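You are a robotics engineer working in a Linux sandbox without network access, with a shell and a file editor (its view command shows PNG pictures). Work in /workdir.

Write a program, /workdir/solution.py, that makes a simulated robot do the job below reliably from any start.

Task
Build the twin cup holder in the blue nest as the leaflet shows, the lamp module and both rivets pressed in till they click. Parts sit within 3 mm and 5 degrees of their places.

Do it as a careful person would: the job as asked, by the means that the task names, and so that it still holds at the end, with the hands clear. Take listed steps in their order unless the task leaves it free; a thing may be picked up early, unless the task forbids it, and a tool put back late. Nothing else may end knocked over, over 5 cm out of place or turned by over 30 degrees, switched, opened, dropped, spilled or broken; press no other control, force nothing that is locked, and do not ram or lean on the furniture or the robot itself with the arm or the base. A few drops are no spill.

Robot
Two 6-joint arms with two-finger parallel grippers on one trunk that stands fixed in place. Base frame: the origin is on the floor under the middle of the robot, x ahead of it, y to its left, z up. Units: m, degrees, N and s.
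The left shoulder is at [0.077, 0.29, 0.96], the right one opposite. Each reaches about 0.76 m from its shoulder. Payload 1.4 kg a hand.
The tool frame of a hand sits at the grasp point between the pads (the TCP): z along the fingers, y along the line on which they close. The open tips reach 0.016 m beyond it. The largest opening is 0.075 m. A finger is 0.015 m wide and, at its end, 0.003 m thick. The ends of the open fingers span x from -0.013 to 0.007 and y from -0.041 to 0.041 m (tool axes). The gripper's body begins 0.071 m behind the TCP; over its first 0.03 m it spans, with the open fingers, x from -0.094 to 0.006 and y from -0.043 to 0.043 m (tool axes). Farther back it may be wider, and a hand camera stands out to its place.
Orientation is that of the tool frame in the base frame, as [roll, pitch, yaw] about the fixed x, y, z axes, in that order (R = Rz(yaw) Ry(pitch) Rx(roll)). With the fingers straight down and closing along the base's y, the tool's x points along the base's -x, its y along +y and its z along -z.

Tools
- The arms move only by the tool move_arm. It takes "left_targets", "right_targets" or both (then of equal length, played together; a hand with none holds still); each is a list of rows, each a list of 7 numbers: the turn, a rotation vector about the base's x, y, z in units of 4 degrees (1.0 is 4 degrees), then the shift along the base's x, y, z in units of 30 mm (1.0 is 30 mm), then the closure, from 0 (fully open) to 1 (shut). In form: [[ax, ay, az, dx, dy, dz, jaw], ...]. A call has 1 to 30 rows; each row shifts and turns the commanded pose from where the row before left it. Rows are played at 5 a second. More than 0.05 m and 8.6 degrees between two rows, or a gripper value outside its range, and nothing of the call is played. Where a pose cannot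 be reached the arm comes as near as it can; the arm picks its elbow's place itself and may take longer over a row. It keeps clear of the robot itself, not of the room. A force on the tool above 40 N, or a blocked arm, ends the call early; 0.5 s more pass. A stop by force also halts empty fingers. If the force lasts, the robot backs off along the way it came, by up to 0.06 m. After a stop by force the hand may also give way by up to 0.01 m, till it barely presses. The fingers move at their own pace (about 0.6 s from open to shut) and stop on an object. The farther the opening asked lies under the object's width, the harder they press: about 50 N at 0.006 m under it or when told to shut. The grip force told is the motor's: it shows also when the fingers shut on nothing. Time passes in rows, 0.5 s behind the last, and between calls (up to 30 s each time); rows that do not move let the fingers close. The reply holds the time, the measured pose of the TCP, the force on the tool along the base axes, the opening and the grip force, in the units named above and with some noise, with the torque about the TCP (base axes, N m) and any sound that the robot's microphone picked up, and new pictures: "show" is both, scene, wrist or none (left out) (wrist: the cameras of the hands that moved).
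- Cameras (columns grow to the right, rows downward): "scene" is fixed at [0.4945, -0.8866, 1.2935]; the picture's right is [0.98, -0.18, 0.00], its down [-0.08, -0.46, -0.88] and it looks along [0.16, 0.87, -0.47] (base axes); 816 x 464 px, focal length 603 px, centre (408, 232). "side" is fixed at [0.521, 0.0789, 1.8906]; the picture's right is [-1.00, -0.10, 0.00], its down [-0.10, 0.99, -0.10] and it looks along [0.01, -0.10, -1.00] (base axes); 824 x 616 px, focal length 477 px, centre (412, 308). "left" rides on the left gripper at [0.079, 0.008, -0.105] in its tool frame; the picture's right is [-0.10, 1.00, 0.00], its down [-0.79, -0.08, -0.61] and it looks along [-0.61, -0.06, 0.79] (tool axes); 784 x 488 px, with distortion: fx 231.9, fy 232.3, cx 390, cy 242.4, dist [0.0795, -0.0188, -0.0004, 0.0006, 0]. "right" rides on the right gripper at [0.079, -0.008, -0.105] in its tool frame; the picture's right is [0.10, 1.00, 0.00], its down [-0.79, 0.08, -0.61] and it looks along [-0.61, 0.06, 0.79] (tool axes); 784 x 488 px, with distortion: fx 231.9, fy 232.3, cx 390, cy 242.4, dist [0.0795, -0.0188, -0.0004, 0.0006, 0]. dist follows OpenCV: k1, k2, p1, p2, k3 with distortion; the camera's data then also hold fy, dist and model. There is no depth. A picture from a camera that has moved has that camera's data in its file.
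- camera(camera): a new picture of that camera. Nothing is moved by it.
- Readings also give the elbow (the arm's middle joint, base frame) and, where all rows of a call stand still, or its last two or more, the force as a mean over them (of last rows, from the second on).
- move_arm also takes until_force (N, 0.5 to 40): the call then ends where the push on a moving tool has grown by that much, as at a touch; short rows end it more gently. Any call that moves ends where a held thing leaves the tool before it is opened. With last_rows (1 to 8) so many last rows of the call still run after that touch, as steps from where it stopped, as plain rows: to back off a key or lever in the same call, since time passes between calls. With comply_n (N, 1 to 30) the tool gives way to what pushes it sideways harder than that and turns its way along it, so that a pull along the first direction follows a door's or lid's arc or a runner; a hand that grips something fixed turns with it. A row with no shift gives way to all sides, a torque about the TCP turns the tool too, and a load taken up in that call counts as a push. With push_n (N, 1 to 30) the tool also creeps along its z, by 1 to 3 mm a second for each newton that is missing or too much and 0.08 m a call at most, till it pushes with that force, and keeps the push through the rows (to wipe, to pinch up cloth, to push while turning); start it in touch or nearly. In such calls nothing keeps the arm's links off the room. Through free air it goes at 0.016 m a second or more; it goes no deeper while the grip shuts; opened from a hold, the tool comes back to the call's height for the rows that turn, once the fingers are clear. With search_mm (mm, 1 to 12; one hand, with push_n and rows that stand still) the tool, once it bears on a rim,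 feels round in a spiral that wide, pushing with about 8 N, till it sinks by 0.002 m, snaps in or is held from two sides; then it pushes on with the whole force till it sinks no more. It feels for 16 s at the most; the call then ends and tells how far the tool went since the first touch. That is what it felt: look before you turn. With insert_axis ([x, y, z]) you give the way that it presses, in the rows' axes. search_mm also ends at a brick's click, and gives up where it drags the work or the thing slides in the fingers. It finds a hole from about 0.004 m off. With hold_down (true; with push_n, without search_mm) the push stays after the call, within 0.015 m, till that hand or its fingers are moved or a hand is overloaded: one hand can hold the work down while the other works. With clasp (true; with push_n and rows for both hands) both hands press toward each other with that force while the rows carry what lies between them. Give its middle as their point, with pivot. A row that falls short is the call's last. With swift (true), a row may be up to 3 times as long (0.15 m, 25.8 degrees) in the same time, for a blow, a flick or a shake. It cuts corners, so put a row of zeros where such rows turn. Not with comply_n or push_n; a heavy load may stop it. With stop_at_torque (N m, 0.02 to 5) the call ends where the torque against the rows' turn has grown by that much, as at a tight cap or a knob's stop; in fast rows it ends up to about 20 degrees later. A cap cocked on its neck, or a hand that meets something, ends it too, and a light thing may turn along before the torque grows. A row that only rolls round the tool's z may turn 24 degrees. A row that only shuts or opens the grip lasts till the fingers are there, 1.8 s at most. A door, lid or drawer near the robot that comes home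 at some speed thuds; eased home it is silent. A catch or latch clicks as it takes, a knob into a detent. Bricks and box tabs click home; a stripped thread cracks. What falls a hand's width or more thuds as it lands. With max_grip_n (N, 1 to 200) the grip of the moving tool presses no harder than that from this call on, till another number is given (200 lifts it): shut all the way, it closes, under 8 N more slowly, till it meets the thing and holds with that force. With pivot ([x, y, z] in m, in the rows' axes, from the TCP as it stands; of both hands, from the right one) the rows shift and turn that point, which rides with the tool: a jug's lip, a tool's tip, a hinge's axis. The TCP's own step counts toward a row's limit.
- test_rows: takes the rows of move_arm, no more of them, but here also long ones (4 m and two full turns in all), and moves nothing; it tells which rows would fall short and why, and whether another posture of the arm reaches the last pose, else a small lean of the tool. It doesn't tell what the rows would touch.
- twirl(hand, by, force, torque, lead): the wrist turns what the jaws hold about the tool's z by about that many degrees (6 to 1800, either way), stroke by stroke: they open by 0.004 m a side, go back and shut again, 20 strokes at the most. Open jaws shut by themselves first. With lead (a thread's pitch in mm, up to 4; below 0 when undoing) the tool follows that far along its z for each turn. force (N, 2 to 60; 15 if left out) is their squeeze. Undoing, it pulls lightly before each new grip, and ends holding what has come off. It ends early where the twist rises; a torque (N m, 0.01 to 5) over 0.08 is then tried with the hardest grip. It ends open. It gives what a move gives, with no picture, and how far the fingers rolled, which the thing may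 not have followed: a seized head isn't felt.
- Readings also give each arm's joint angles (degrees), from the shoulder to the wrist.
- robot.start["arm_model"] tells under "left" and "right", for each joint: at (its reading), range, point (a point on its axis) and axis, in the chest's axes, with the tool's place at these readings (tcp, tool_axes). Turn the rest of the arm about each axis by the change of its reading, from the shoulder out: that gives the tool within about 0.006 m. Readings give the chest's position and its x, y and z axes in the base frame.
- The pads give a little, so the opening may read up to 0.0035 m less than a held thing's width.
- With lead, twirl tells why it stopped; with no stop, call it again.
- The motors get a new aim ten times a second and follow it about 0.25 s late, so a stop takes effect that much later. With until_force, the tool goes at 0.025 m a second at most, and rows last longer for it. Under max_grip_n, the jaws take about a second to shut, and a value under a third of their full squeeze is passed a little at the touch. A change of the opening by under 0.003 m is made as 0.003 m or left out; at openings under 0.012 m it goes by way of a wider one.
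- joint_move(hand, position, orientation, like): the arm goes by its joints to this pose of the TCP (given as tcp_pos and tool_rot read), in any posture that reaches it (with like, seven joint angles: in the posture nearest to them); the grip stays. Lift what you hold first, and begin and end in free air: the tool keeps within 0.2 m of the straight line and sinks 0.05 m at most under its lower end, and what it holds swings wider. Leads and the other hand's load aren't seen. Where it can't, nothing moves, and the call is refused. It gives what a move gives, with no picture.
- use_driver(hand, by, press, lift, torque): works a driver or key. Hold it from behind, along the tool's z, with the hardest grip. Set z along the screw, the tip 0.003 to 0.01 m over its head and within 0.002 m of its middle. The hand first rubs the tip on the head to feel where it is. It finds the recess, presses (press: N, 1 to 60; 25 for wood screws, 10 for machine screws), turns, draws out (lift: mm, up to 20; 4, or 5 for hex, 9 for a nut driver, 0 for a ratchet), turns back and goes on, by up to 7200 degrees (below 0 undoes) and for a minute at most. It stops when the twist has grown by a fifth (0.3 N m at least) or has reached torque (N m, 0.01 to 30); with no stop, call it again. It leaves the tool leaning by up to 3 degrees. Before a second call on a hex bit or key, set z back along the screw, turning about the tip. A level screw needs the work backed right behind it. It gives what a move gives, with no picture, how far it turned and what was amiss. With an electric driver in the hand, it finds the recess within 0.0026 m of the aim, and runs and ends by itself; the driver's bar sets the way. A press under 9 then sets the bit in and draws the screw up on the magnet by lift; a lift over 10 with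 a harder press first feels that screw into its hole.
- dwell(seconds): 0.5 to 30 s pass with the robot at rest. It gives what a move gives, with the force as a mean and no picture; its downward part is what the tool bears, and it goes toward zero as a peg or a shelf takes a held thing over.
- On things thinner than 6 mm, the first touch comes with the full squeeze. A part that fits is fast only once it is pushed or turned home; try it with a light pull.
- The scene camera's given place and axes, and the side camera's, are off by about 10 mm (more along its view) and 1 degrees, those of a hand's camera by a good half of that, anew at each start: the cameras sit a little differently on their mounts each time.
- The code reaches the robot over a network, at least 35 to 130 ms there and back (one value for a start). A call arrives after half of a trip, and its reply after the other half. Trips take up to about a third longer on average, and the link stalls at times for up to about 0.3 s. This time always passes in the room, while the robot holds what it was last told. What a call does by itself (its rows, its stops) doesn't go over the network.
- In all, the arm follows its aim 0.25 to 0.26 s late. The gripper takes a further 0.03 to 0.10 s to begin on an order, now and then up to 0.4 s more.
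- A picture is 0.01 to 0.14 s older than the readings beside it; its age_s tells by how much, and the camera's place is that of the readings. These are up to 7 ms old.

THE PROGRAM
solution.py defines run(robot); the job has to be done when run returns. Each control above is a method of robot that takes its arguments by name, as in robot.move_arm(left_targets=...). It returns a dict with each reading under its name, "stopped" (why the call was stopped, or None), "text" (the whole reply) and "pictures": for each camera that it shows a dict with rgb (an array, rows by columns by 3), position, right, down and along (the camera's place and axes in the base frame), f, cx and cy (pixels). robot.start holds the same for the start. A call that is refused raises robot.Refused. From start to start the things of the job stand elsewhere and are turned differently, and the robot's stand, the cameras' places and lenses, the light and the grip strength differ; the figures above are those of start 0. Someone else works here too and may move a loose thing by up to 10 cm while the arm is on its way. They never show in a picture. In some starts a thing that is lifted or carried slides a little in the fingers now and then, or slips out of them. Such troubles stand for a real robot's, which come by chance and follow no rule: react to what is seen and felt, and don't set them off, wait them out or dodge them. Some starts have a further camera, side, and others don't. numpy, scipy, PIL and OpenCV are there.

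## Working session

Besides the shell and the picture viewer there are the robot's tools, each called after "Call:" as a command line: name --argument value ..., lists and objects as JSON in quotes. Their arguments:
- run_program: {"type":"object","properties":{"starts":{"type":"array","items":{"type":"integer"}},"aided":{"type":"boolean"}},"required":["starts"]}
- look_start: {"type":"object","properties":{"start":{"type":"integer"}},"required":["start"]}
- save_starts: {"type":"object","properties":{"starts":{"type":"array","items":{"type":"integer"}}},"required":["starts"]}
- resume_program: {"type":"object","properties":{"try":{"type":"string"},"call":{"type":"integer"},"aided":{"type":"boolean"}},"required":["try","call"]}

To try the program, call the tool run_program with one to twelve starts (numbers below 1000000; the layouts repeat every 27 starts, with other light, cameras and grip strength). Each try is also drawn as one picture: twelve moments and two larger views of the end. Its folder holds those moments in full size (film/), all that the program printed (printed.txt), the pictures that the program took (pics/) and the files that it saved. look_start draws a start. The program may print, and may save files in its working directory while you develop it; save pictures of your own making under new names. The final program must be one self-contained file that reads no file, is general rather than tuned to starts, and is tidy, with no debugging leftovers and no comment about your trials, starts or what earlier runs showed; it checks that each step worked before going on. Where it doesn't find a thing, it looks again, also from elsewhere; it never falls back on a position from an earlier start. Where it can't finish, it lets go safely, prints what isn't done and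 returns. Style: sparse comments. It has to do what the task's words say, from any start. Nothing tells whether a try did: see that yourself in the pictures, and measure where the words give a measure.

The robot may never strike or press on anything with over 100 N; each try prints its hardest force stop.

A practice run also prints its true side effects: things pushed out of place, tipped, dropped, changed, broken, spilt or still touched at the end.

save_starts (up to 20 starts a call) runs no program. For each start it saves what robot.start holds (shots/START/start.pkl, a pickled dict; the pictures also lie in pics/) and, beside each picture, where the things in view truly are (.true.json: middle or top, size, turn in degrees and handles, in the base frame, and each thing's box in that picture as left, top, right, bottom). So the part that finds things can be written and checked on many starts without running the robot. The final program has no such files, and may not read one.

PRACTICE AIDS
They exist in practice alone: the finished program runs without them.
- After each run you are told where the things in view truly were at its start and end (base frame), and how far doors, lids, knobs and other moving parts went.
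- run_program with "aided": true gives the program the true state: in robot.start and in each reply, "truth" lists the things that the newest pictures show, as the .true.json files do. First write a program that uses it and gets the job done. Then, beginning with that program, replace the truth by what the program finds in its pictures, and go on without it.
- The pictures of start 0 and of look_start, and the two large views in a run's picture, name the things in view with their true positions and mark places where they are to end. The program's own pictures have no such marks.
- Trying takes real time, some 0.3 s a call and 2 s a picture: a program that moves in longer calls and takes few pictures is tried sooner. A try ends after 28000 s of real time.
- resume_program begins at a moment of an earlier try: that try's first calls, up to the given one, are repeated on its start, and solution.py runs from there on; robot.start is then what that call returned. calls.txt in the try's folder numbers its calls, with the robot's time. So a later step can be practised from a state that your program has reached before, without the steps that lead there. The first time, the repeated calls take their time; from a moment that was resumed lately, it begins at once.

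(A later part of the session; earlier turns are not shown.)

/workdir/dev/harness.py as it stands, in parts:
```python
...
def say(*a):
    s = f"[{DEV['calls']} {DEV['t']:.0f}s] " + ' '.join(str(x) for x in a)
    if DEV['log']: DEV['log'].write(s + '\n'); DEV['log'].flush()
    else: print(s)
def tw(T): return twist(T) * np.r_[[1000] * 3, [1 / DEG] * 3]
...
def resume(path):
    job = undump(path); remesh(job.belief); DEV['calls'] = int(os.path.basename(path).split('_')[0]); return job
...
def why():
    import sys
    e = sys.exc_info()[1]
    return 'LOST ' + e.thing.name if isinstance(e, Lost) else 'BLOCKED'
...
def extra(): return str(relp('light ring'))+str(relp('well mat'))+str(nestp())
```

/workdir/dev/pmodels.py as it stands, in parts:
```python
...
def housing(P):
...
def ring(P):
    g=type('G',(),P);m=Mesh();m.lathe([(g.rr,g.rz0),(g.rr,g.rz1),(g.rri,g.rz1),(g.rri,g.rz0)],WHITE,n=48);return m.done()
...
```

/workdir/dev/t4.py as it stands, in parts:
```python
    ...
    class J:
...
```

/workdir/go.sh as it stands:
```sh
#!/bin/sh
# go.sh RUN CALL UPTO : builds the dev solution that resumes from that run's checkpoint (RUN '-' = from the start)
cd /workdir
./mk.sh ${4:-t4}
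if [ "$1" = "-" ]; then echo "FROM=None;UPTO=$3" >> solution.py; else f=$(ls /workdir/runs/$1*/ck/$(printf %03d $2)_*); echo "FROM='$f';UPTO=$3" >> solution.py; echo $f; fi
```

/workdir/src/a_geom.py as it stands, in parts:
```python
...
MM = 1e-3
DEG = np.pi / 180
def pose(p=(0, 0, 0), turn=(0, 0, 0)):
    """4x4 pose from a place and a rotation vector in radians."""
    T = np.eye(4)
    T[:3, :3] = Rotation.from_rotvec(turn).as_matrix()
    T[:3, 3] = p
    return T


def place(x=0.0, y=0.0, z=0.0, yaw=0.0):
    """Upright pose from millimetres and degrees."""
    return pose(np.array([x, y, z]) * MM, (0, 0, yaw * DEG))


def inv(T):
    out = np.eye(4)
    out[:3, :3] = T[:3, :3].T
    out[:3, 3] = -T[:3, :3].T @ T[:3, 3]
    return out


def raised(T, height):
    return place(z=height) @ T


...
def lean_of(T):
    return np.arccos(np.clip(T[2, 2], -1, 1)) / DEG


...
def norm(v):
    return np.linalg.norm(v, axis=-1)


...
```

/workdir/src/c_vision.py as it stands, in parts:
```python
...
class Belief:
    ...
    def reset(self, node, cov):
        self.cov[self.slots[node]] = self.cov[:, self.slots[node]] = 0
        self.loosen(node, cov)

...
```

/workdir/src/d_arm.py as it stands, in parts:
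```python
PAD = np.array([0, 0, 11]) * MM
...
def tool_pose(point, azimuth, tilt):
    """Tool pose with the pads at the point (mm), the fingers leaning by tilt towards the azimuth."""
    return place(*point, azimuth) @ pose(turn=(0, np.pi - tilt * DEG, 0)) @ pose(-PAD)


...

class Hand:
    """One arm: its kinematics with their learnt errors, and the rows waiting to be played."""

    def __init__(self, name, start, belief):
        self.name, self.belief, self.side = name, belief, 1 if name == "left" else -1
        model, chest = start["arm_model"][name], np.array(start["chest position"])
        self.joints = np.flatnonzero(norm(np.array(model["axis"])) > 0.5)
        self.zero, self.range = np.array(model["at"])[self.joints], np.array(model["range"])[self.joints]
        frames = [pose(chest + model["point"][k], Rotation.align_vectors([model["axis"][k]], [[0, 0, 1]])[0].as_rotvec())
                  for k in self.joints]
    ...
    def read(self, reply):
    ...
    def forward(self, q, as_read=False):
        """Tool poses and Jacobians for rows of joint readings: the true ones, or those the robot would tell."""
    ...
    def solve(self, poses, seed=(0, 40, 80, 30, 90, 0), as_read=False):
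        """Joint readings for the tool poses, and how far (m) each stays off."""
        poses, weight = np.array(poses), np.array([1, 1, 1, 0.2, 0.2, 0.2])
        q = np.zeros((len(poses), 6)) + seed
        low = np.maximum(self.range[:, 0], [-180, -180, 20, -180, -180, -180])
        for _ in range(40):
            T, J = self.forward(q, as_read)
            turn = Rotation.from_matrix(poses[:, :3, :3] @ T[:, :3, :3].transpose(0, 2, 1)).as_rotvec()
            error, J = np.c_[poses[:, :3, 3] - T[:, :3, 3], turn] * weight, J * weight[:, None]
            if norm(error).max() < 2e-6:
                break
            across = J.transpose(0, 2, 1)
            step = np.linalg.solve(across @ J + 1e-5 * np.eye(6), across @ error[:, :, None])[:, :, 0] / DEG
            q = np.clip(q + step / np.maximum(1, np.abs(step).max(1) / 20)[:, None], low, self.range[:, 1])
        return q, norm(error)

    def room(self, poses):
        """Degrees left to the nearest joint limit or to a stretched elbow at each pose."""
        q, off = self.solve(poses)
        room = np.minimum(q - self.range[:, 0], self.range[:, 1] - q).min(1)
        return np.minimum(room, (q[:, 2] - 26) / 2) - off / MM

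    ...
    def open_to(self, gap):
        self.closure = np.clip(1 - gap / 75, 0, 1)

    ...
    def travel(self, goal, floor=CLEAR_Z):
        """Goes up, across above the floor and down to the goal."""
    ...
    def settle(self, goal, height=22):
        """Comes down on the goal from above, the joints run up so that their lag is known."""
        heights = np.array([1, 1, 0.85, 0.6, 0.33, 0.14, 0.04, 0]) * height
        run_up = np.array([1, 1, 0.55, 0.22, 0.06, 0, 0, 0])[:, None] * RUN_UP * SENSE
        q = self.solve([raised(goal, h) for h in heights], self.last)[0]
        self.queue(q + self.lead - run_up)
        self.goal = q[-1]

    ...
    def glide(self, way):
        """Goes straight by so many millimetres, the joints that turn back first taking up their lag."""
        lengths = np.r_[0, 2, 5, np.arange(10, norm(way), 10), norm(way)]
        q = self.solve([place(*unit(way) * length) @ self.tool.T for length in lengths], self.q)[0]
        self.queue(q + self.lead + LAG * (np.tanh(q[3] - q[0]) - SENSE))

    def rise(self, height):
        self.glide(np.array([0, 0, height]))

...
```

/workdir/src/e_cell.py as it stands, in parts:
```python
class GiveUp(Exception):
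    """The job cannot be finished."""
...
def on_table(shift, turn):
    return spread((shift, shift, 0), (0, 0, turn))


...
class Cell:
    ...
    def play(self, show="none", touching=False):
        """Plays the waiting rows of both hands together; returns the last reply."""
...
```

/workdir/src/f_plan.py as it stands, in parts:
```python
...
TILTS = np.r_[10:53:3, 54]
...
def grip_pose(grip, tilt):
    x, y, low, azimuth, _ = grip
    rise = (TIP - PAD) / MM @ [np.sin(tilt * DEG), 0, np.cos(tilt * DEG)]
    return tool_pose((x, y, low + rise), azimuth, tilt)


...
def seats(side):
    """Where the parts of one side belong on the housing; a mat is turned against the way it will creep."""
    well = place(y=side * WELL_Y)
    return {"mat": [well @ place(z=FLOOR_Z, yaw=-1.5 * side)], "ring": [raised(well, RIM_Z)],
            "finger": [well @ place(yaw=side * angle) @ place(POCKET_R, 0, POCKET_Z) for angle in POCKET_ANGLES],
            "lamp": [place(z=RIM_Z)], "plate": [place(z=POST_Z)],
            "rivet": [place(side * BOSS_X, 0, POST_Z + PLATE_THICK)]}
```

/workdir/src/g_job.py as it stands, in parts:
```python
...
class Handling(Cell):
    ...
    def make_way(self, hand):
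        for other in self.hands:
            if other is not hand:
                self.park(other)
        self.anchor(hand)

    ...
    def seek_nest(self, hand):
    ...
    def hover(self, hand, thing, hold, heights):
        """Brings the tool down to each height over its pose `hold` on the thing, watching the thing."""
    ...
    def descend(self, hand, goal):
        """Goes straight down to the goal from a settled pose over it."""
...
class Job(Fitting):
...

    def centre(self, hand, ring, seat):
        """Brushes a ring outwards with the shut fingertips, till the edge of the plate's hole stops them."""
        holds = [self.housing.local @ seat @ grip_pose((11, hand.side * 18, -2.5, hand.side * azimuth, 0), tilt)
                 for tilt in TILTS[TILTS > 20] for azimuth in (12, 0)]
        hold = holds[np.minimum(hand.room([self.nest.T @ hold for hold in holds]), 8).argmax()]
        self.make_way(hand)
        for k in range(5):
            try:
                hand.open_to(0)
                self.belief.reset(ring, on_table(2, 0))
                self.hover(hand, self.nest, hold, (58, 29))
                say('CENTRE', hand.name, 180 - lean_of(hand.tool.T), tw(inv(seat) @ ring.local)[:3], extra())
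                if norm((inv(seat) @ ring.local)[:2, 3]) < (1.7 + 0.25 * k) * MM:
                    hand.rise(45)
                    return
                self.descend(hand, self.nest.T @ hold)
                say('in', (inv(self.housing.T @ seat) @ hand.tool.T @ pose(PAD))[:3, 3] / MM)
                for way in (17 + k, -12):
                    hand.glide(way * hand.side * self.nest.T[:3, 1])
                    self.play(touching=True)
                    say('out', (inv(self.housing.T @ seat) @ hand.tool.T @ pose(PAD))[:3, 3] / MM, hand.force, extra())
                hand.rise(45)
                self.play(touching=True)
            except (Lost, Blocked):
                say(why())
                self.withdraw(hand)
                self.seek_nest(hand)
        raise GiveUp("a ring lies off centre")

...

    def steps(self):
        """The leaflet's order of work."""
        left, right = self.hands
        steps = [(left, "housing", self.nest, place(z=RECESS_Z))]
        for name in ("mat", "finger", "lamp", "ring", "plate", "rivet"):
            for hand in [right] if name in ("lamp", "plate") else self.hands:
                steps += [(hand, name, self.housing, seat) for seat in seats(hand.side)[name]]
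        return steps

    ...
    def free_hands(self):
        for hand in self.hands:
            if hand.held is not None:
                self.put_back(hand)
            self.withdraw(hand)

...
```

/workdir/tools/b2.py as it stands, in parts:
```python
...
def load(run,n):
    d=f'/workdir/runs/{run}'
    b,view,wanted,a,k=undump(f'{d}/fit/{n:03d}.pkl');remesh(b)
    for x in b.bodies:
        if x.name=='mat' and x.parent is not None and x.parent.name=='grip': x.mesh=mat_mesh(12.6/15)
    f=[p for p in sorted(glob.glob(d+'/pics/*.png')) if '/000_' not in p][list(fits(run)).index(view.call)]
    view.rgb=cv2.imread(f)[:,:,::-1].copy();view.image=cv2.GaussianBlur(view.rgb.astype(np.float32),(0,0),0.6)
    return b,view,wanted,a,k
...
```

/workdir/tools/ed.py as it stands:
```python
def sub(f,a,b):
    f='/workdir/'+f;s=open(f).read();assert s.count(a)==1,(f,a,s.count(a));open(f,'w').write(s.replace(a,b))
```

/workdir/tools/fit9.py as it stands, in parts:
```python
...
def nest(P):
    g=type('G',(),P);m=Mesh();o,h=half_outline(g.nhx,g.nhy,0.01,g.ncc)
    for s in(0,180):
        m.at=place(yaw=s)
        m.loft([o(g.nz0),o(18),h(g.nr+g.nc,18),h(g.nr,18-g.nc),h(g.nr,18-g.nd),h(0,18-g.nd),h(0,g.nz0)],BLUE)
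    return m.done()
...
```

View /workdir/v/a.png

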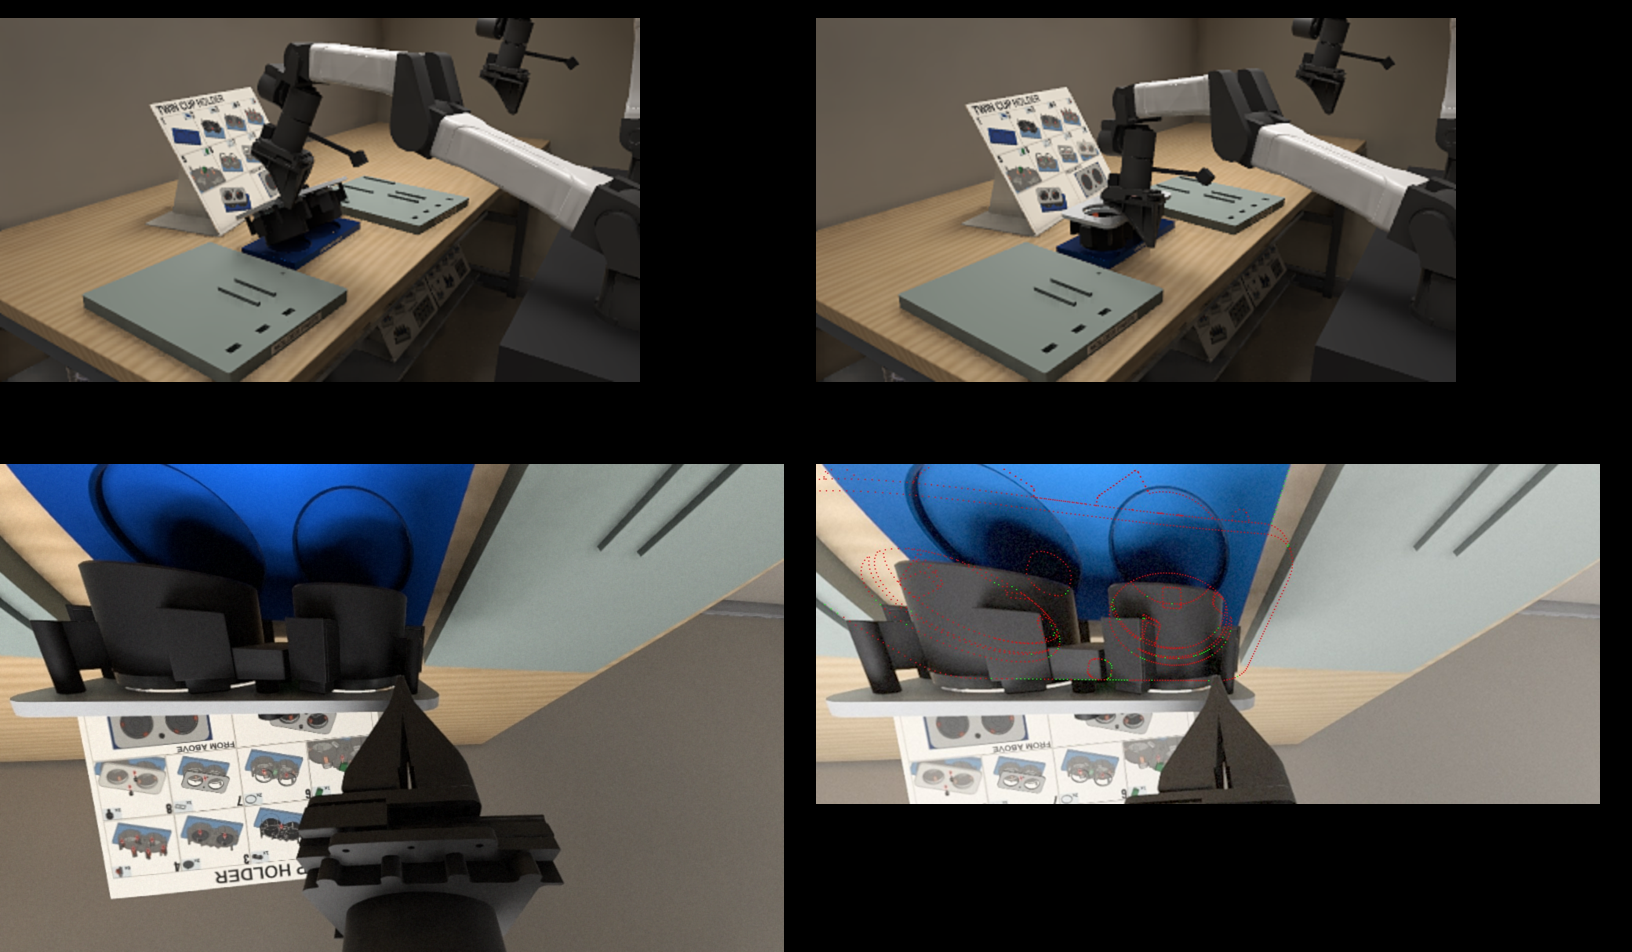

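```bash
cd /workdir && ls tools dev && cat tools/b2.py | head -30 && cat src/a_geom.py | head -60
```

```text
dev:
G.pkl
ba1.pkl
base0.py
base1.py
base2.py
ex1.py
ex2.py
ex3.py
ex4.py
ex5.py
ex6.py
harness.py
kin.py
pmodels.py
t1.py
t2.py
t3.py
t4.py
t5.py
t6.py
t7.py
views.json

tools:
b2.py
bench.py
cam.py
cov.py
dv.py
ed.py
fit1.py
fit2.py
fit3.py
fit4.py
fit5.py
fit6.py
fit7.py
fit8.py
fit9.py
fm.py
gap.py
h.sh
held.py
ht.py
l.sh
leaf.py
lg.sh
ls_starts.py
mont.py
off.py
plan.py
rel.py
rel2.py
rel3.py
rely.py
shares.py
slides.py
sm.py
tc.py
tr.py
views.py
exec(open('/workdir/tools/off.py').read())
import re
def load(run,n):
    d=f'/workdir/runs/{run}'
    b,view,wanted,a,k=undump(f'{d}/fit/{n:03d}.pkl');remesh(b)
    for x in b.bodies:
        if x.name=='mat' and x.parent is not None and x.parent.name=='grip': x.mesh=mat_mesh(12.6/15)
    f=[p for p in sorted(glob.glob(d+'/pics/*.png')) if '/000_' not in p][list(fits(run)).index(view.call)]
    view.rgb=cv2.imread(f)[:,:,::-1].copy();view.image=cv2.GaussianBlur(view.rgb.astype(np.float32),(0,0),0.6)
    return b,view,wanted,a,k
def fits(run):
    "call -> list of (fit no, line)"
    out={}
    for l in open(f'/workdir/runs/{run}/log.txt'):
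        m=re.match(r'\[(\d+) .*\] fit (\d+) \S+ ?(.*)',l)
        if m: out.setdefault(int(m[1]),[]).append((int(m[2]),m[3]))
    return out
def zoom(view,b,body,half=40,k=6,o=None):
    c=view.project(apply(inv(view.node.T)@body.T,body.mesh.V));x,y=((c.min(0)+c.max(0))/2).astype(int)
    im=(255*(view.rgb[:,:,::-1]/255.)**.6).astype(np.uint8)
    im=cv2.resize(cv2.getRectSubPix(im,(2*half+1,2*half+1),(float(x),float(y))),None,fx=k,fy=k,interpolation=cv2.INTER_CUBIC)
    if o is None: o=Outline(view,b.bodies,[body],gap=2);o.match(1.5)
    ok=(o.quality>0.2)&(np.abs(o.residual())<1)
    for (u,v),q in zip(o.pixels(),ok): cv2.circle(im,(int((u-x+half+.5)*k*16-8),int((v-y+half+.5)*k*16-8)),20,(0,255,0) if q else (255,0,0),-1,cv2.LINE_AA,4)
    return im[::-1,::-1].copy()
"""Builds the twin cup holder: parts are found by fitting their shapes to the hand cameras' pictures."""
from contextlib import suppress

import cv2
import numpy as np
from scipy.spatial import ConvexHull
from scipy.spatial.transform import Rotation

MM = 1e-3
DEG = np.pi / 180


def pose(p=(0, 0, 0), turn=(0, 0, 0)):
    """4x4 pose from a place and a rotation vector in radians."""
    T = np.eye(4)
    T[:3, :3] = Rotation.from_rotvec(turn).as_matrix()
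    T[:3, 3] = p
    return T


def place(x=0.0, y=0.0, z=0.0, yaw=0.0):
    """Upright pose from millimetres and degrees."""
    return pose(np.array([x, y, z]) * MM, (0, 0, yaw * DEG))


def inv(T):
    out = np.eye(4)
    out[:3, :3] = T[:3, :3].T
    out[:3, 3] = -T[:3, :3].T @ T[:3, 3]
    return out


def raised(T, height):
    return place(z=height) @ T


def apply(T, points):
    return np.asarray(points) @ T[:3, :3].T + T[:3, 3]


def turn_of(R):
    return Rotation.from_matrix(R[:3, :3]).as_rotvec()


def twist(T):
    return np.r_[T[:3, 3], turn_of(T)]


def yaw_of(T):
    return np.arctan2(T[1, 0], T[0, 0]) / DEG


def lean_of(T):
    return np.arccos(np.clip(T[2, 2], -1, 1)) / DEG


def adjoint(T):
    R = T[:3, :3]
    return np.block([[R, np.cross(T[:3, 3], R.T).T], [np.zeros((3, 3)), R]])
```

```bash
cd /workdir && cat tools/off.py && cat > tools/p1.py <<'E'
exec(open('/workdir/tools/off.py').read())
job=resume(glob.glob('/workdir/runs/028_start22/ck/263_*')[0])
job.nest.local=place(614.6,92.1,740,0.38)
hand=job.hands[0]
print(hand.range)
seat=seats(1)['ring'][0]
holds=[job.housing.local@seat@grip_pose((11,18,-2.5,az,0),t) for t in TILTS[TILTS>20] for az in (12,0)]
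r=hand.room([job.nest.T@h for h in holds]);print(r.round(1))
print(hand.room([raised(job.nest.T@h,80) for h in holds]).round(1))
h=holds[np.minimum(r,8).argmax()]
print(180-lean_of(job.nest.T@h))
q,off=hand.solve([raised(job.nest.T@h,z) for z in (0,30,58,80,100)]);print(q,off*1000)
hand.last=hand.solve([tool_pose((470,92,930),0,12)])[0][0]+hand.lead
hand.aim=hand.forward([hand.last],True)[0][0]
oq=hand.queue
def qq(j):
    for q,T in zip(j,hand.forward(np.array(j))[0]): print(q.round(0),(T[:3,3]*1000).round(0),round(180-lean_of(T)))
    oq(j)
hand.queue=qq
hand.travel(raised(job.nest.T@h,80))
print('settle')
hand.settle(raised(job.nest.T@h,58))
E
python3 tools/p1.py
```

```text
import sys,glob,os
__name__='offline'
for f in sorted(glob.glob('/workdir/src/*.py'))+['/workdir/dev/harness.py']: exec(compile(open(f).read(),f,'exec'))
DEV['save']=False
def start(n): return pickle.load(open(f'/workdir/shots/{n}/start.pkl','rb'))
def mont(ims,cols,w=None):
    if w: ims=[cv2.resize(i,(w,int(w*ims[0].shape[0]/ims[0].shape[1])),interpolation=cv2.INTER_AREA if w<i.shape[1] else cv2.INTER_CUBIC) for i in ims]
    ims=list(ims)
    while len(ims)%cols: ims.append(np.zeros_like(ims[0]))
    return np.vstack([np.hstack(ims[i:i+cols]) for i in range(0,len(ims),cols)])
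class Fake:
    Refused=Exception
    def __init__(s,n): s.start=start(n)
[[-148.  173.]
 [ -88.  118.]
 [   2.  175.]
 [ -88.   88.]
 [   2.  178.]
 [-118.  118.]]
[-46.3 -86.1   1.6   4.8   8.3  10.7  12.9  15.   16.5  18.6  19.6  21.7  22.3  24.5  24.8  27.   27.1  29.3  29.2  31.4  31.1  33.3  32.2  34.5]
[-211.1 -208.9 -219.  -184.   -29.2   -2.2    3.5    7.2    9.5   12.4   13.8   16.4   17.3   19.8   20.4   22.9   23.2   25.6   25.7   28.1   27.9   30.4   29.4   31.8]
27.73124977066709
[[ 14.98  65.06  42.68  47.01 102.33  22.94]
 [ 14.97  64.88  36.22  53.66 102.33  22.94]
 [ 14.97  67.4   24.85  62.5  102.33  22.94]
 [ 14.97  75.96  20.    76.28 102.33  22.93]
 [ 14.97  78.56  20.    88.   102.32  22.93]] [  0.     0.     0.    26.25 169.55]
[24. 51. 46. 73. 97. 24.] [493. 104. 912.] 12
[22. 57. 40. 74. 99. 24.] [516. 120. 888.] 12
[ 20.  64.  33.  74. 100.  24.] [535. 138. 863.] 13
[ 17.  78.  20.  88. 102.  24.] [507. 172. 806.] 13
[ 15.  77.  20.  88. 103.  23.] [514. 194. 812.] 14
settle
[ 13.  76.  19.  77. 101.  21.] [568. 191. 824.] 14
[ 13.  76.  19.  77. 101.  21.] [568. 191. 824.] 14
[ 14.  74.  19.  74. 102.  22.] [584. 181. 840.] 18
[ 15.  72.  20.  70. 103.  23.] [601. 173. 856.] 22
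[ 15.  70.  20.  66. 103.  23.] [615. 166. 870.] 26
[ 15.  69.  23.  64. 103.  23.] [620. 164. 873.] 27
[ 15.  68.  25.  63. 103.  23.] [620. 164. 871.] 27
[ 15.  68.  25.  62. 103.  23.] [620. 164. 870.] 27
```

```bash
cd /workdir && cp -r src old/c9 && cat > /tmp/e.py <<'E'
exec(open('/workdir/tools/ed.py').read())
sub('src/d_arm.py','''            across = J.transpose(0, 2, 1)
            step = np.linalg.solve(across @ J + 1e-5 * np.eye(6), across @ error[:, :, None])[:, :, 0] / DEG
            q = np.clip(q + step / np.maximum(1, np.abs(step).max(1) / 20)[:, None], low, self.range[:, 1])
''','''            step = least_step(J, error)
            stuck = np.where(step < 0, q <= low, q >= high)
            if stuck.any():
                step = least_step(J * ~stuck[:, None], error)
            q = np.clip(q + step / np.maximum(1, np.abs(step).max(1) / 20)[:, None], low, high)
''')
sub('src/d_arm.py','''        low = np.maximum(self.range[:, 0], [-180, -180, 20, -180, -180, -180])
''','''        low, high = np.maximum(self.range[:, 0], [-180, -180, 20, -180, -180, -180]), self.range[:, 1]
''')
sub('src/d_arm.py','''class Hand:
''','''def least_step(J, error):
    """Joint steps in degrees that make up for rows of errors as well as may be."""
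    across = J.transpose(0, 2, 1)
    return np.linalg.solve(across @ J + 1e-5 * np.eye(6), across @ error[:, :, None])[:, :, 0] / DEG


class Hand:
''')
E
python3 /tmp/e.py && python3 tools/p1.py; grep -n "WELL_Y\|NEST_X\|RIM_Z =" src/b_models.py | head -4; sed -n '/^def ring_mesh/,/^def rivet/p' src/b_models.py
```

```text
[[-148.  173.]
 [ -88.  118.]
 [   2.  175.]
 [ -88.   88.]
 [   2.  178.]
 [-118.  118.]]
[-8.  -5.6  1.6  4.8  8.3 10.7 12.9 15.  16.5 18.6 19.6 21.7 22.3 24.5 24.8 27.  27.1 29.3 29.2 31.4 31.1 33.3 32.2 34.5]
[-21.4 -19.  -13.9 -10.9  -6.3  -2.2   3.5   7.2   9.5  12.4  13.8  16.4  17.3  19.8  20.4  22.9  23.2  25.6  25.7  28.1  27.9  30.4  29.4  31.8]
27.73124977066709
[[ 14.98  65.06  42.68  47.01 102.33  22.94]
 [ 14.97  64.88  36.22  53.66 102.33  22.94]
 [ 14.97  67.4   24.85  62.5  102.33  22.94]
 [ 14.97  67.43  20.    66.57 102.31  22.84]
 [ 14.96  65.33  20.    67.65 102.29  22.69]] [0.   0.   0.   3.32 7.79]
[24. 49. 46. 71. 97. 24.] [502. 100. 926.] 15
[22. 54. 40. 70. 99. 24.] [534. 112. 918.] 18
[ 20.  59.  33.  69. 100.  24.] [565. 127. 909.] 22
[ 17.  63.  27.  67. 102.  24.] [593. 145. 901.] 25
[ 15.  68.  20.  66. 103.  23.] [618. 165. 892.] 28
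settle
[ 13.  67.  19.  67. 101.  21.] [621. 178. 908.] 29
[ 13.  67.  19.  67. 101.  21.] [621. 178. 908.] 29
[ 14.  68.  19.  67. 102.  22.] [620. 172. 898.] 28
[ 15.  69.  20.  66. 103.  23.] [620. 167. 887.] 28
[ 15.  70.  20.  65. 103.  23.] [620. 165. 879.] 28
[ 15.  69.  23.  64. 103.  23.] [620. 164. 873.] 27
[ 15.  68.  25.  63. 103.  23.] [620. 164. 871.] 27
[ 15.  68.  25.  62. 103.  23.] [620. 164. 870.] 27
6:NEST_X, NEST_Y, NEST_TOP, RECESS_R, RECESS_Z = 62, 125, 18, 43.1, 8
7:WELL_Y, WELL_R, WALL_R, FLOOR_Z, RIM_Z = 56, 39.1, 42.65, 4, 57.8
30:    b = np.arctan2(-WELL_Y, edge[0, 0]) + np.arange(len(edge)) * 2 * np.pi / len(edge)
35:                  + [np.c_[r * np.cos(b), WELL_Y + r * np.sin(b), np.full(len(b), z)] for r, z in hole], colour)
def ring_mesh():
    mesh = Mesh()
    mesh.lathe([(42.65, 0), (42.65, 8.8), (39, 8.8), (39, 0)], WHITE, n=48)
    return mesh.done()


def plate_mesh():
    hole = [(40.6, PLATE_THICK), (39.5, PLATE_THICK - 1.1), (39.5, 0)]
    mesh = twin_slab(61, 119, 20.4, (0, PLATE_THICK), hole, WHITE)
    for x in (-BOSS_X, BOSS_X):
        mesh.lathe([(0, PLATE_THICK), (4.6, PLATE_THICK), (4.6, PLATE_THICK + 0.05), (0, PLATE_THICK + 0.05)],
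                   STEEL, x=x, n=14)
    return mesh.done()


def rivet_mesh():
```

```bash
cd /workdir && python3 - <<'E'
import json,glob,os
rows=[]
for d in sorted(glob.glob('shots/*'),key=lambda s:int(s.split('/')[1])):
    n=int(d.split('/')[1])
    if n>26: continue
    for f in glob.glob(d+'/**/*.true.json',recursive=True):
        t=json.load(open(f))
        t=t if isinstance(t,list) else t.get('things',t)
        x=[a for a in t if 'nest' in a['name']]
        if x: print(n,x[0].get('centre') or x[0].get('middle'),x[0].get('yaw'));break
E
```

```text
0 [0.648, 0.032, 0.749] -94.0
1 [0.598, -0.003, 0.749] -72.0
2 [0.681, 0.002, 0.749] -106.0
3 [0.639, 0.032, 0.749] -89.0
4 [0.616, 0.005, 0.749] -98.0
5 [0.597, -0.004, 0.749] -85.0
6 [0.597, -0.003, 0.749] -102.0
7 [0.666, -0.004, 0.749] -85.0
8 [0.64, 0.09, 0.749] -90.0
9 [0.59, -0.06, 0.749] -90.0
10 [0.64, 0.04, 0.749] -90.0
11 [0.534, -0.016, 0.749] -99.0
12 [0.692, 0.096, 0.749] -82.0
13 [0.668, -0.013, 0.749] -91.0
14 [0.603, -0.021, 0.749] -93.0
15 [0.563, -0.006, 0.749] -94.0
16 [0.647, -0.014, 0.749] -82.0
17 [0.59, -0.01, 0.749] -90.0
18 [0.613, -0.013, 0.749] -79.0
19 [0.59, -0.06, 0.749] -90.0
20 [0.59, -0.06, 0.749] -90.0
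21 [0.625, 0.0, 0.749] -96.0
22 [0.641, 0.09, 0.749] -87.0
23 [0.655, 0.082, 0.749] -91.0
24 [0.644, 0.092, 0.749] -93.0
25 [0.64, 0.029, 0.749] -89.0
26 [0.64, 0.14, 0.749] -90.0
```

```bash
cd /workdir && cat > /tmp/e.py <<'E'
exec(open('/workdir/tools/ed.py').read())
s=open('src/g_job.py').read()
a=s.index('    def centre(self, hand, ring, seat):');b=s.index('    def steps(self):')
s=s[:a]+'''    def centre(self, ring, seat):
        """Brushes a ring outwards with the shut fingertips, till the edge of the plate's hole stops them."""
        side = np.sign(seat[1, 3])
        holds = [self.housing.local @ seat @ grip_pose((11, side * 18, -2.5, side * azimuth, 0), tilt)
                 for tilt in TILTS[TILTS > 24] for azimuth in (12, 0)]
        rooms = np.array([hand.room([raised(self.nest.T @ hold, 80) for hold in holds]) for hand in self.hands])
        k, n = divmod(np.minimum(rooms.T, 8).argmax(), 2)
        hand, hold = self.hands[n], holds[k]
        self.make_way(hand)
        for attempt in range(5):
            hand.open_to(0)
            self.belief.reset(ring, on_table(2, 0))
            self.hover(hand, self.nest, hold, (58, 29))
            say('CENTRE', hand.name, 180 - lean_of(hand.tool.T), tw(inv(seat) @ ring.local)[:3], extra())
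            if norm((inv(seat) @ ring.local)[:2, 3]) < (1.7 + 0.25 * attempt) * MM:
                hand.rise(45)
                return True
            self.descend(hand, self.nest.T @ hold)
            say('in', (inv(self.housing.T @ seat) @ hand.tool.T @ pose(PAD))[:3, 3] / MM)
            for way in (17 + attempt, -12):
                hand.glide(way * side * self.nest.T[:3, 1])
                self.play(touching=True)
                say('out', (inv(self.housing.T @ seat) @ hand.tool.T @ pose(PAD))[:3, 3] / MM, hand.force, extra())
            hand.rise(45)
            self.play(touching=True)
        return False

    def centre_rings(self):
        """Undoes the creep of the rings that comes of sliding the nest."""
        if len(self.fitted) < len(self.steps()):
            return
        rings = [(part, step[3]) for step, part in zip(self.steps(), self.fitted) if part.name == "ring"]
        for _ in range(2):
            try:
                rings = [ring for ring in rings if not self.centre(*ring)]
                break
            except (Lost, Blocked):
                say(why())
                self.free_hands()
                self.seek_nest(self.hands[0])
        if rings:
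            raise GiveUp("a ring may lie off centre")

'''+s[b:]
open('src/g_job.py','w').write(s)
E
python3 /tmp/e.py && ./go.sh 028_start22 263 16
```

```text
/workdir/runs/028_start22/ck/263_14rivet.pkl
```

Call:
resume_program --try "028_start22" --call 263 --aided true

```text
start 22: the program ran to its end; ended at 782 s after 57 calls; force stops 0; side effects: none; picture: runs/036_start22/film.png
truly, at the start (base frame, m): assembly nest middle [0.641, 0.09, 0.749], turned -87.0 degrees; holder housing middle [0.685, 0.375, 0.798], turned -93.0 degrees; trim plate middle [0.677, -0.225, 0.773], turned -96.0 degrees; well mat middle [0.556, 0.469, 0.774], turned -93.0 degrees; light ring middle [0.55, 0.358, 0.773], turned -93.0 degrees; centring finger middle [0.464, 0.476, 0.774], turned -93.0 degrees; centring finger middle [0.461, 0.421, 0.774], turned -93.0 degrees; centring finger middle [0.458, 0.366, 0.774], turned -93.0 degrees; well mat middle [0.554, -0.124, 0.774], turned -96.0 degrees; light ring middle [0.542, -0.234, 0.773], turned -96.0 degrees; centring finger middle [0.462, -0.111, 0.774], turned -96.0 degrees; centring finger middle [0.456, -0.166, 0.774], turned -96.0 degrees; centring finger middle [0.45, -0.22, 0.774], turned -96.0 degrees; push rivet middle [0.546, 0.272, 0.758], turned -93.0 degrees; push rivet middle [0.532, -0.32, 0.758], turned -96.0 degrees; lamp module middle [0.449, -0.285, 0.761], turned -96.0 degrees
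truly, at the end (base frame, m): assembly nest middle [0.62, 0.098, 0.749], turned -89.0 degrees; holder housing middle [0.62, 0.098, 0.784], turned -89.0 degrees; trim plate middle [0.62, 0.097, 0.82], turned -89.0 degrees; well mat middle [0.617, 0.153, 0.764], turned -88.0 degrees; light ring middle [0.619, 0.153, 0.81], turned -88.0 degrees; centring finger middle [0.655, 0.133, 0.794], turned -119.0 degrees; centring finger middle [0.618, 0.196, 0.794], turned 0.0 degrees; well mat middle [0.618, 0.042, 0.764], turned -92.0 degrees; light ring middle [0.621, 0.041, 0.81], turned -133.0 degrees; centring finger middle [0.656, 0.063, 0.794], turned -60.0 degrees; centring finger middle [0.583, 0.063, 0.794], turned 60.0 degrees; push rivet middle [0.658, 0.098, 0.821], turned -120.0 degrees; push rivet middle [0.582, 0.097, 0.821], turned -45.0 degrees; holder parts board middle [0.591, 0.38, 0.754], turned -93.0 degrees; holder parts board middle [0.584, -0.215, 0.754], turned -96.0 degrees
The cup holder is built.
```

```bash
cd /workdir && grep -v "haul\|\] fit" runs/036_start22/log.txt | cut -c1-230 | tail -32
```

```text
[270 675s] fetch miss 2.799912390799636 [ 0.16  0.49  0.35 -0.82  0.5   0.41]
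[271 677s] fetch miss 0.9424955875369416 [ 0.19  0.6   0.33 -0.91  0.59  0.38]
[271 677s] down left [-16.22  -0.21  12.7   -0.18   0.    -0.04]
[272 679s] contact [-2.03  0.27  2.88] [-1.9  0.9  3.3]
[293 713s] nest at [615.66  91.9  740.     0.     0.     0.08]
[295 721s] fetch miss 28.777761567233938 [ 0.27  0.66  0.45 -0.62  0.69  0.51]
[296 724s] fetch miss 0.962167005840591 [ 0.3   0.68  0.34 -0.42  0.75  0.64]
[296 724s] CENTRE left 33.85871870812255 [ 0.75 -2.73  0.37] [[-0.1, 53.0, 0.0], [-0.9, -54.0, -43.0]][[-2.0, 55.0, 1.0], [-3.0, -56.0, -3.0]][([0.62, 0.098], -89.0)]
[297 726s] at part [-2.99 -0.94 -2.09  0.08 -0.39 -0.34]
[298 727s] topped [-0.31 -0.33  0.32 -0.07 -0.2  -0.25]
[298 727s] in [11.52 17.79  5.16]
[299 729s] out [ 9.56 33.55 -1.67] [ 8.4 -3.6  0.3] [[-1.0, 55.0, 2.0], [0.0, -54.0, -42.0]][[-3.0, 55.0, 2.0], [-2.0, -56.0, -2.0]][([0.62, 0.098], -89.0)]
[300 730s] out [ 9.85 21.24  0.7 ] [ 0.7  0.6 -0.2] [[-1.0, 55.0, 2.0], [0.0, -54.0, -42.0]][[-3.0, 55.0, 2.0], [-2.0, -56.0, -2.0]][([0.62, 0.098], -89.0)]
[302 735s] fetch miss 22.933697361732577 [ 0.25  0.02  0.6  -0.7   0.65  0.47]
[303 738s] fetch miss 2.39049760029087 [ 0.32  0.1   0.21 -0.43  0.76  0.55]
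[304 741s] fetch miss 5.421189298474338 [ 0.21  0.44  0.43 -0.55  0.67  0.51]
[305 744s] fetch miss 2.9241022063222424 [ 0.31  0.74  0.23 -0.38  0.69  0.48]
[306 746s] fetch miss 1.337619287496638 [ 0.29  0.67  0.24 -0.35  0.65  0.43]
[306 746s] CENTRE left 33.72590535670318 [ 1.45 -1.09  0.37] [[-1.0, 55.0, 2.0], [0.0, -54.0, -42.0]][[-3.0, 55.0, 2.0], [-2.0, -56.0, -2.0]][([0.62, 0.098], -89.0)]
[309 753s] fetch miss 30.2755028388091 [ 0.15  0.89  0.18 -0.55  0.41  0.49]
[310 756s] fetch miss 1.4786584373617457 [ 0.19  0.75  0.43 -0.46  0.55  0.51]
[310 756s] CENTRE left 42.93378587934657 [0.1  1.99 0.47] [[-1.0, 55.0, 2.0], [0.0, -54.0, -42.0]][[-3.0, 55.0, 2.0], [-2.0, -56.0, -2.0]][([0.62, 0.098], -89.0)]
[311 758s] at part [-1.79 -0.2  -0.94  0.22 -0.13 -0.02]
[311 758s] in [ 11.62 -18.38   7.44]
[312 760s] out [ 12.48 -32.52   7.88] [-8.7  6.1  0.5] [[-1.0, 55.0, 2.0], [1.0, -57.0, -43.0]][[-3.0, 55.0, 2.0], [-2.0, -56.0, -2.0]][([0.62, 0.098], -89.0)]
[313 761s] out [ 10.67 -17.03  -4.  ] [ 7.1 -4.1 -0.4] [[-0.0, 55.0, 1.0], [0.0, -57.0, -44.0]][[-2.0, 55.0, 1.0], [-3.0, -56.0, -3.0]][([0.62, 0.098], -89.0)]
[315 766s] fetch miss 18.476285637322988 [ 0.23 -0.23  0.91 -0.62  0.71  0.41]
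[316 769s] fetch miss 3.199195244268917 [ 0.19  0.18  0.48 -0.35  0.58  0.44]
[317 772s] fetch miss 3.791861471963062 [ 0.17  0.59  0.2  -0.45  0.61  0.45]
[318 774s] fetch miss 3.3459359981588994 [ 0.14  0.76  0.3  -0.55  0.5   0.27]
[319 777s] fetch miss 2.352244451491527 [ 0.17  0.66  0.75 -0.77  0.64  0.37]
[319 777s] CENTRE left 42.93359546817945 [ 1.82 -0.46  0.45] [[-0.0, 55.0, 1.0], [0.0, -57.0, -44.0]][[-2.0, 55.0, 1.0], [-3.0, -56.0, -3.0]][([0.62, 0.098], -89.0)]
```

```bash
cd /workdir && cat > /tmp/e.py <<'E'
exec(open('/workdir/tools/ed.py').read())
sub('src/d_arm.py','np.tanh(q[3] - q[0])','np.tanh(3 * (q[3] - q[0]))')
sub('src/g_job.py','np.minimum(rooms.T, 8)','np.minimum(rooms.T, 11)')
E
python3 /tmp/e.py && ./go.sh - 0 16
```

```text
(no output)
```

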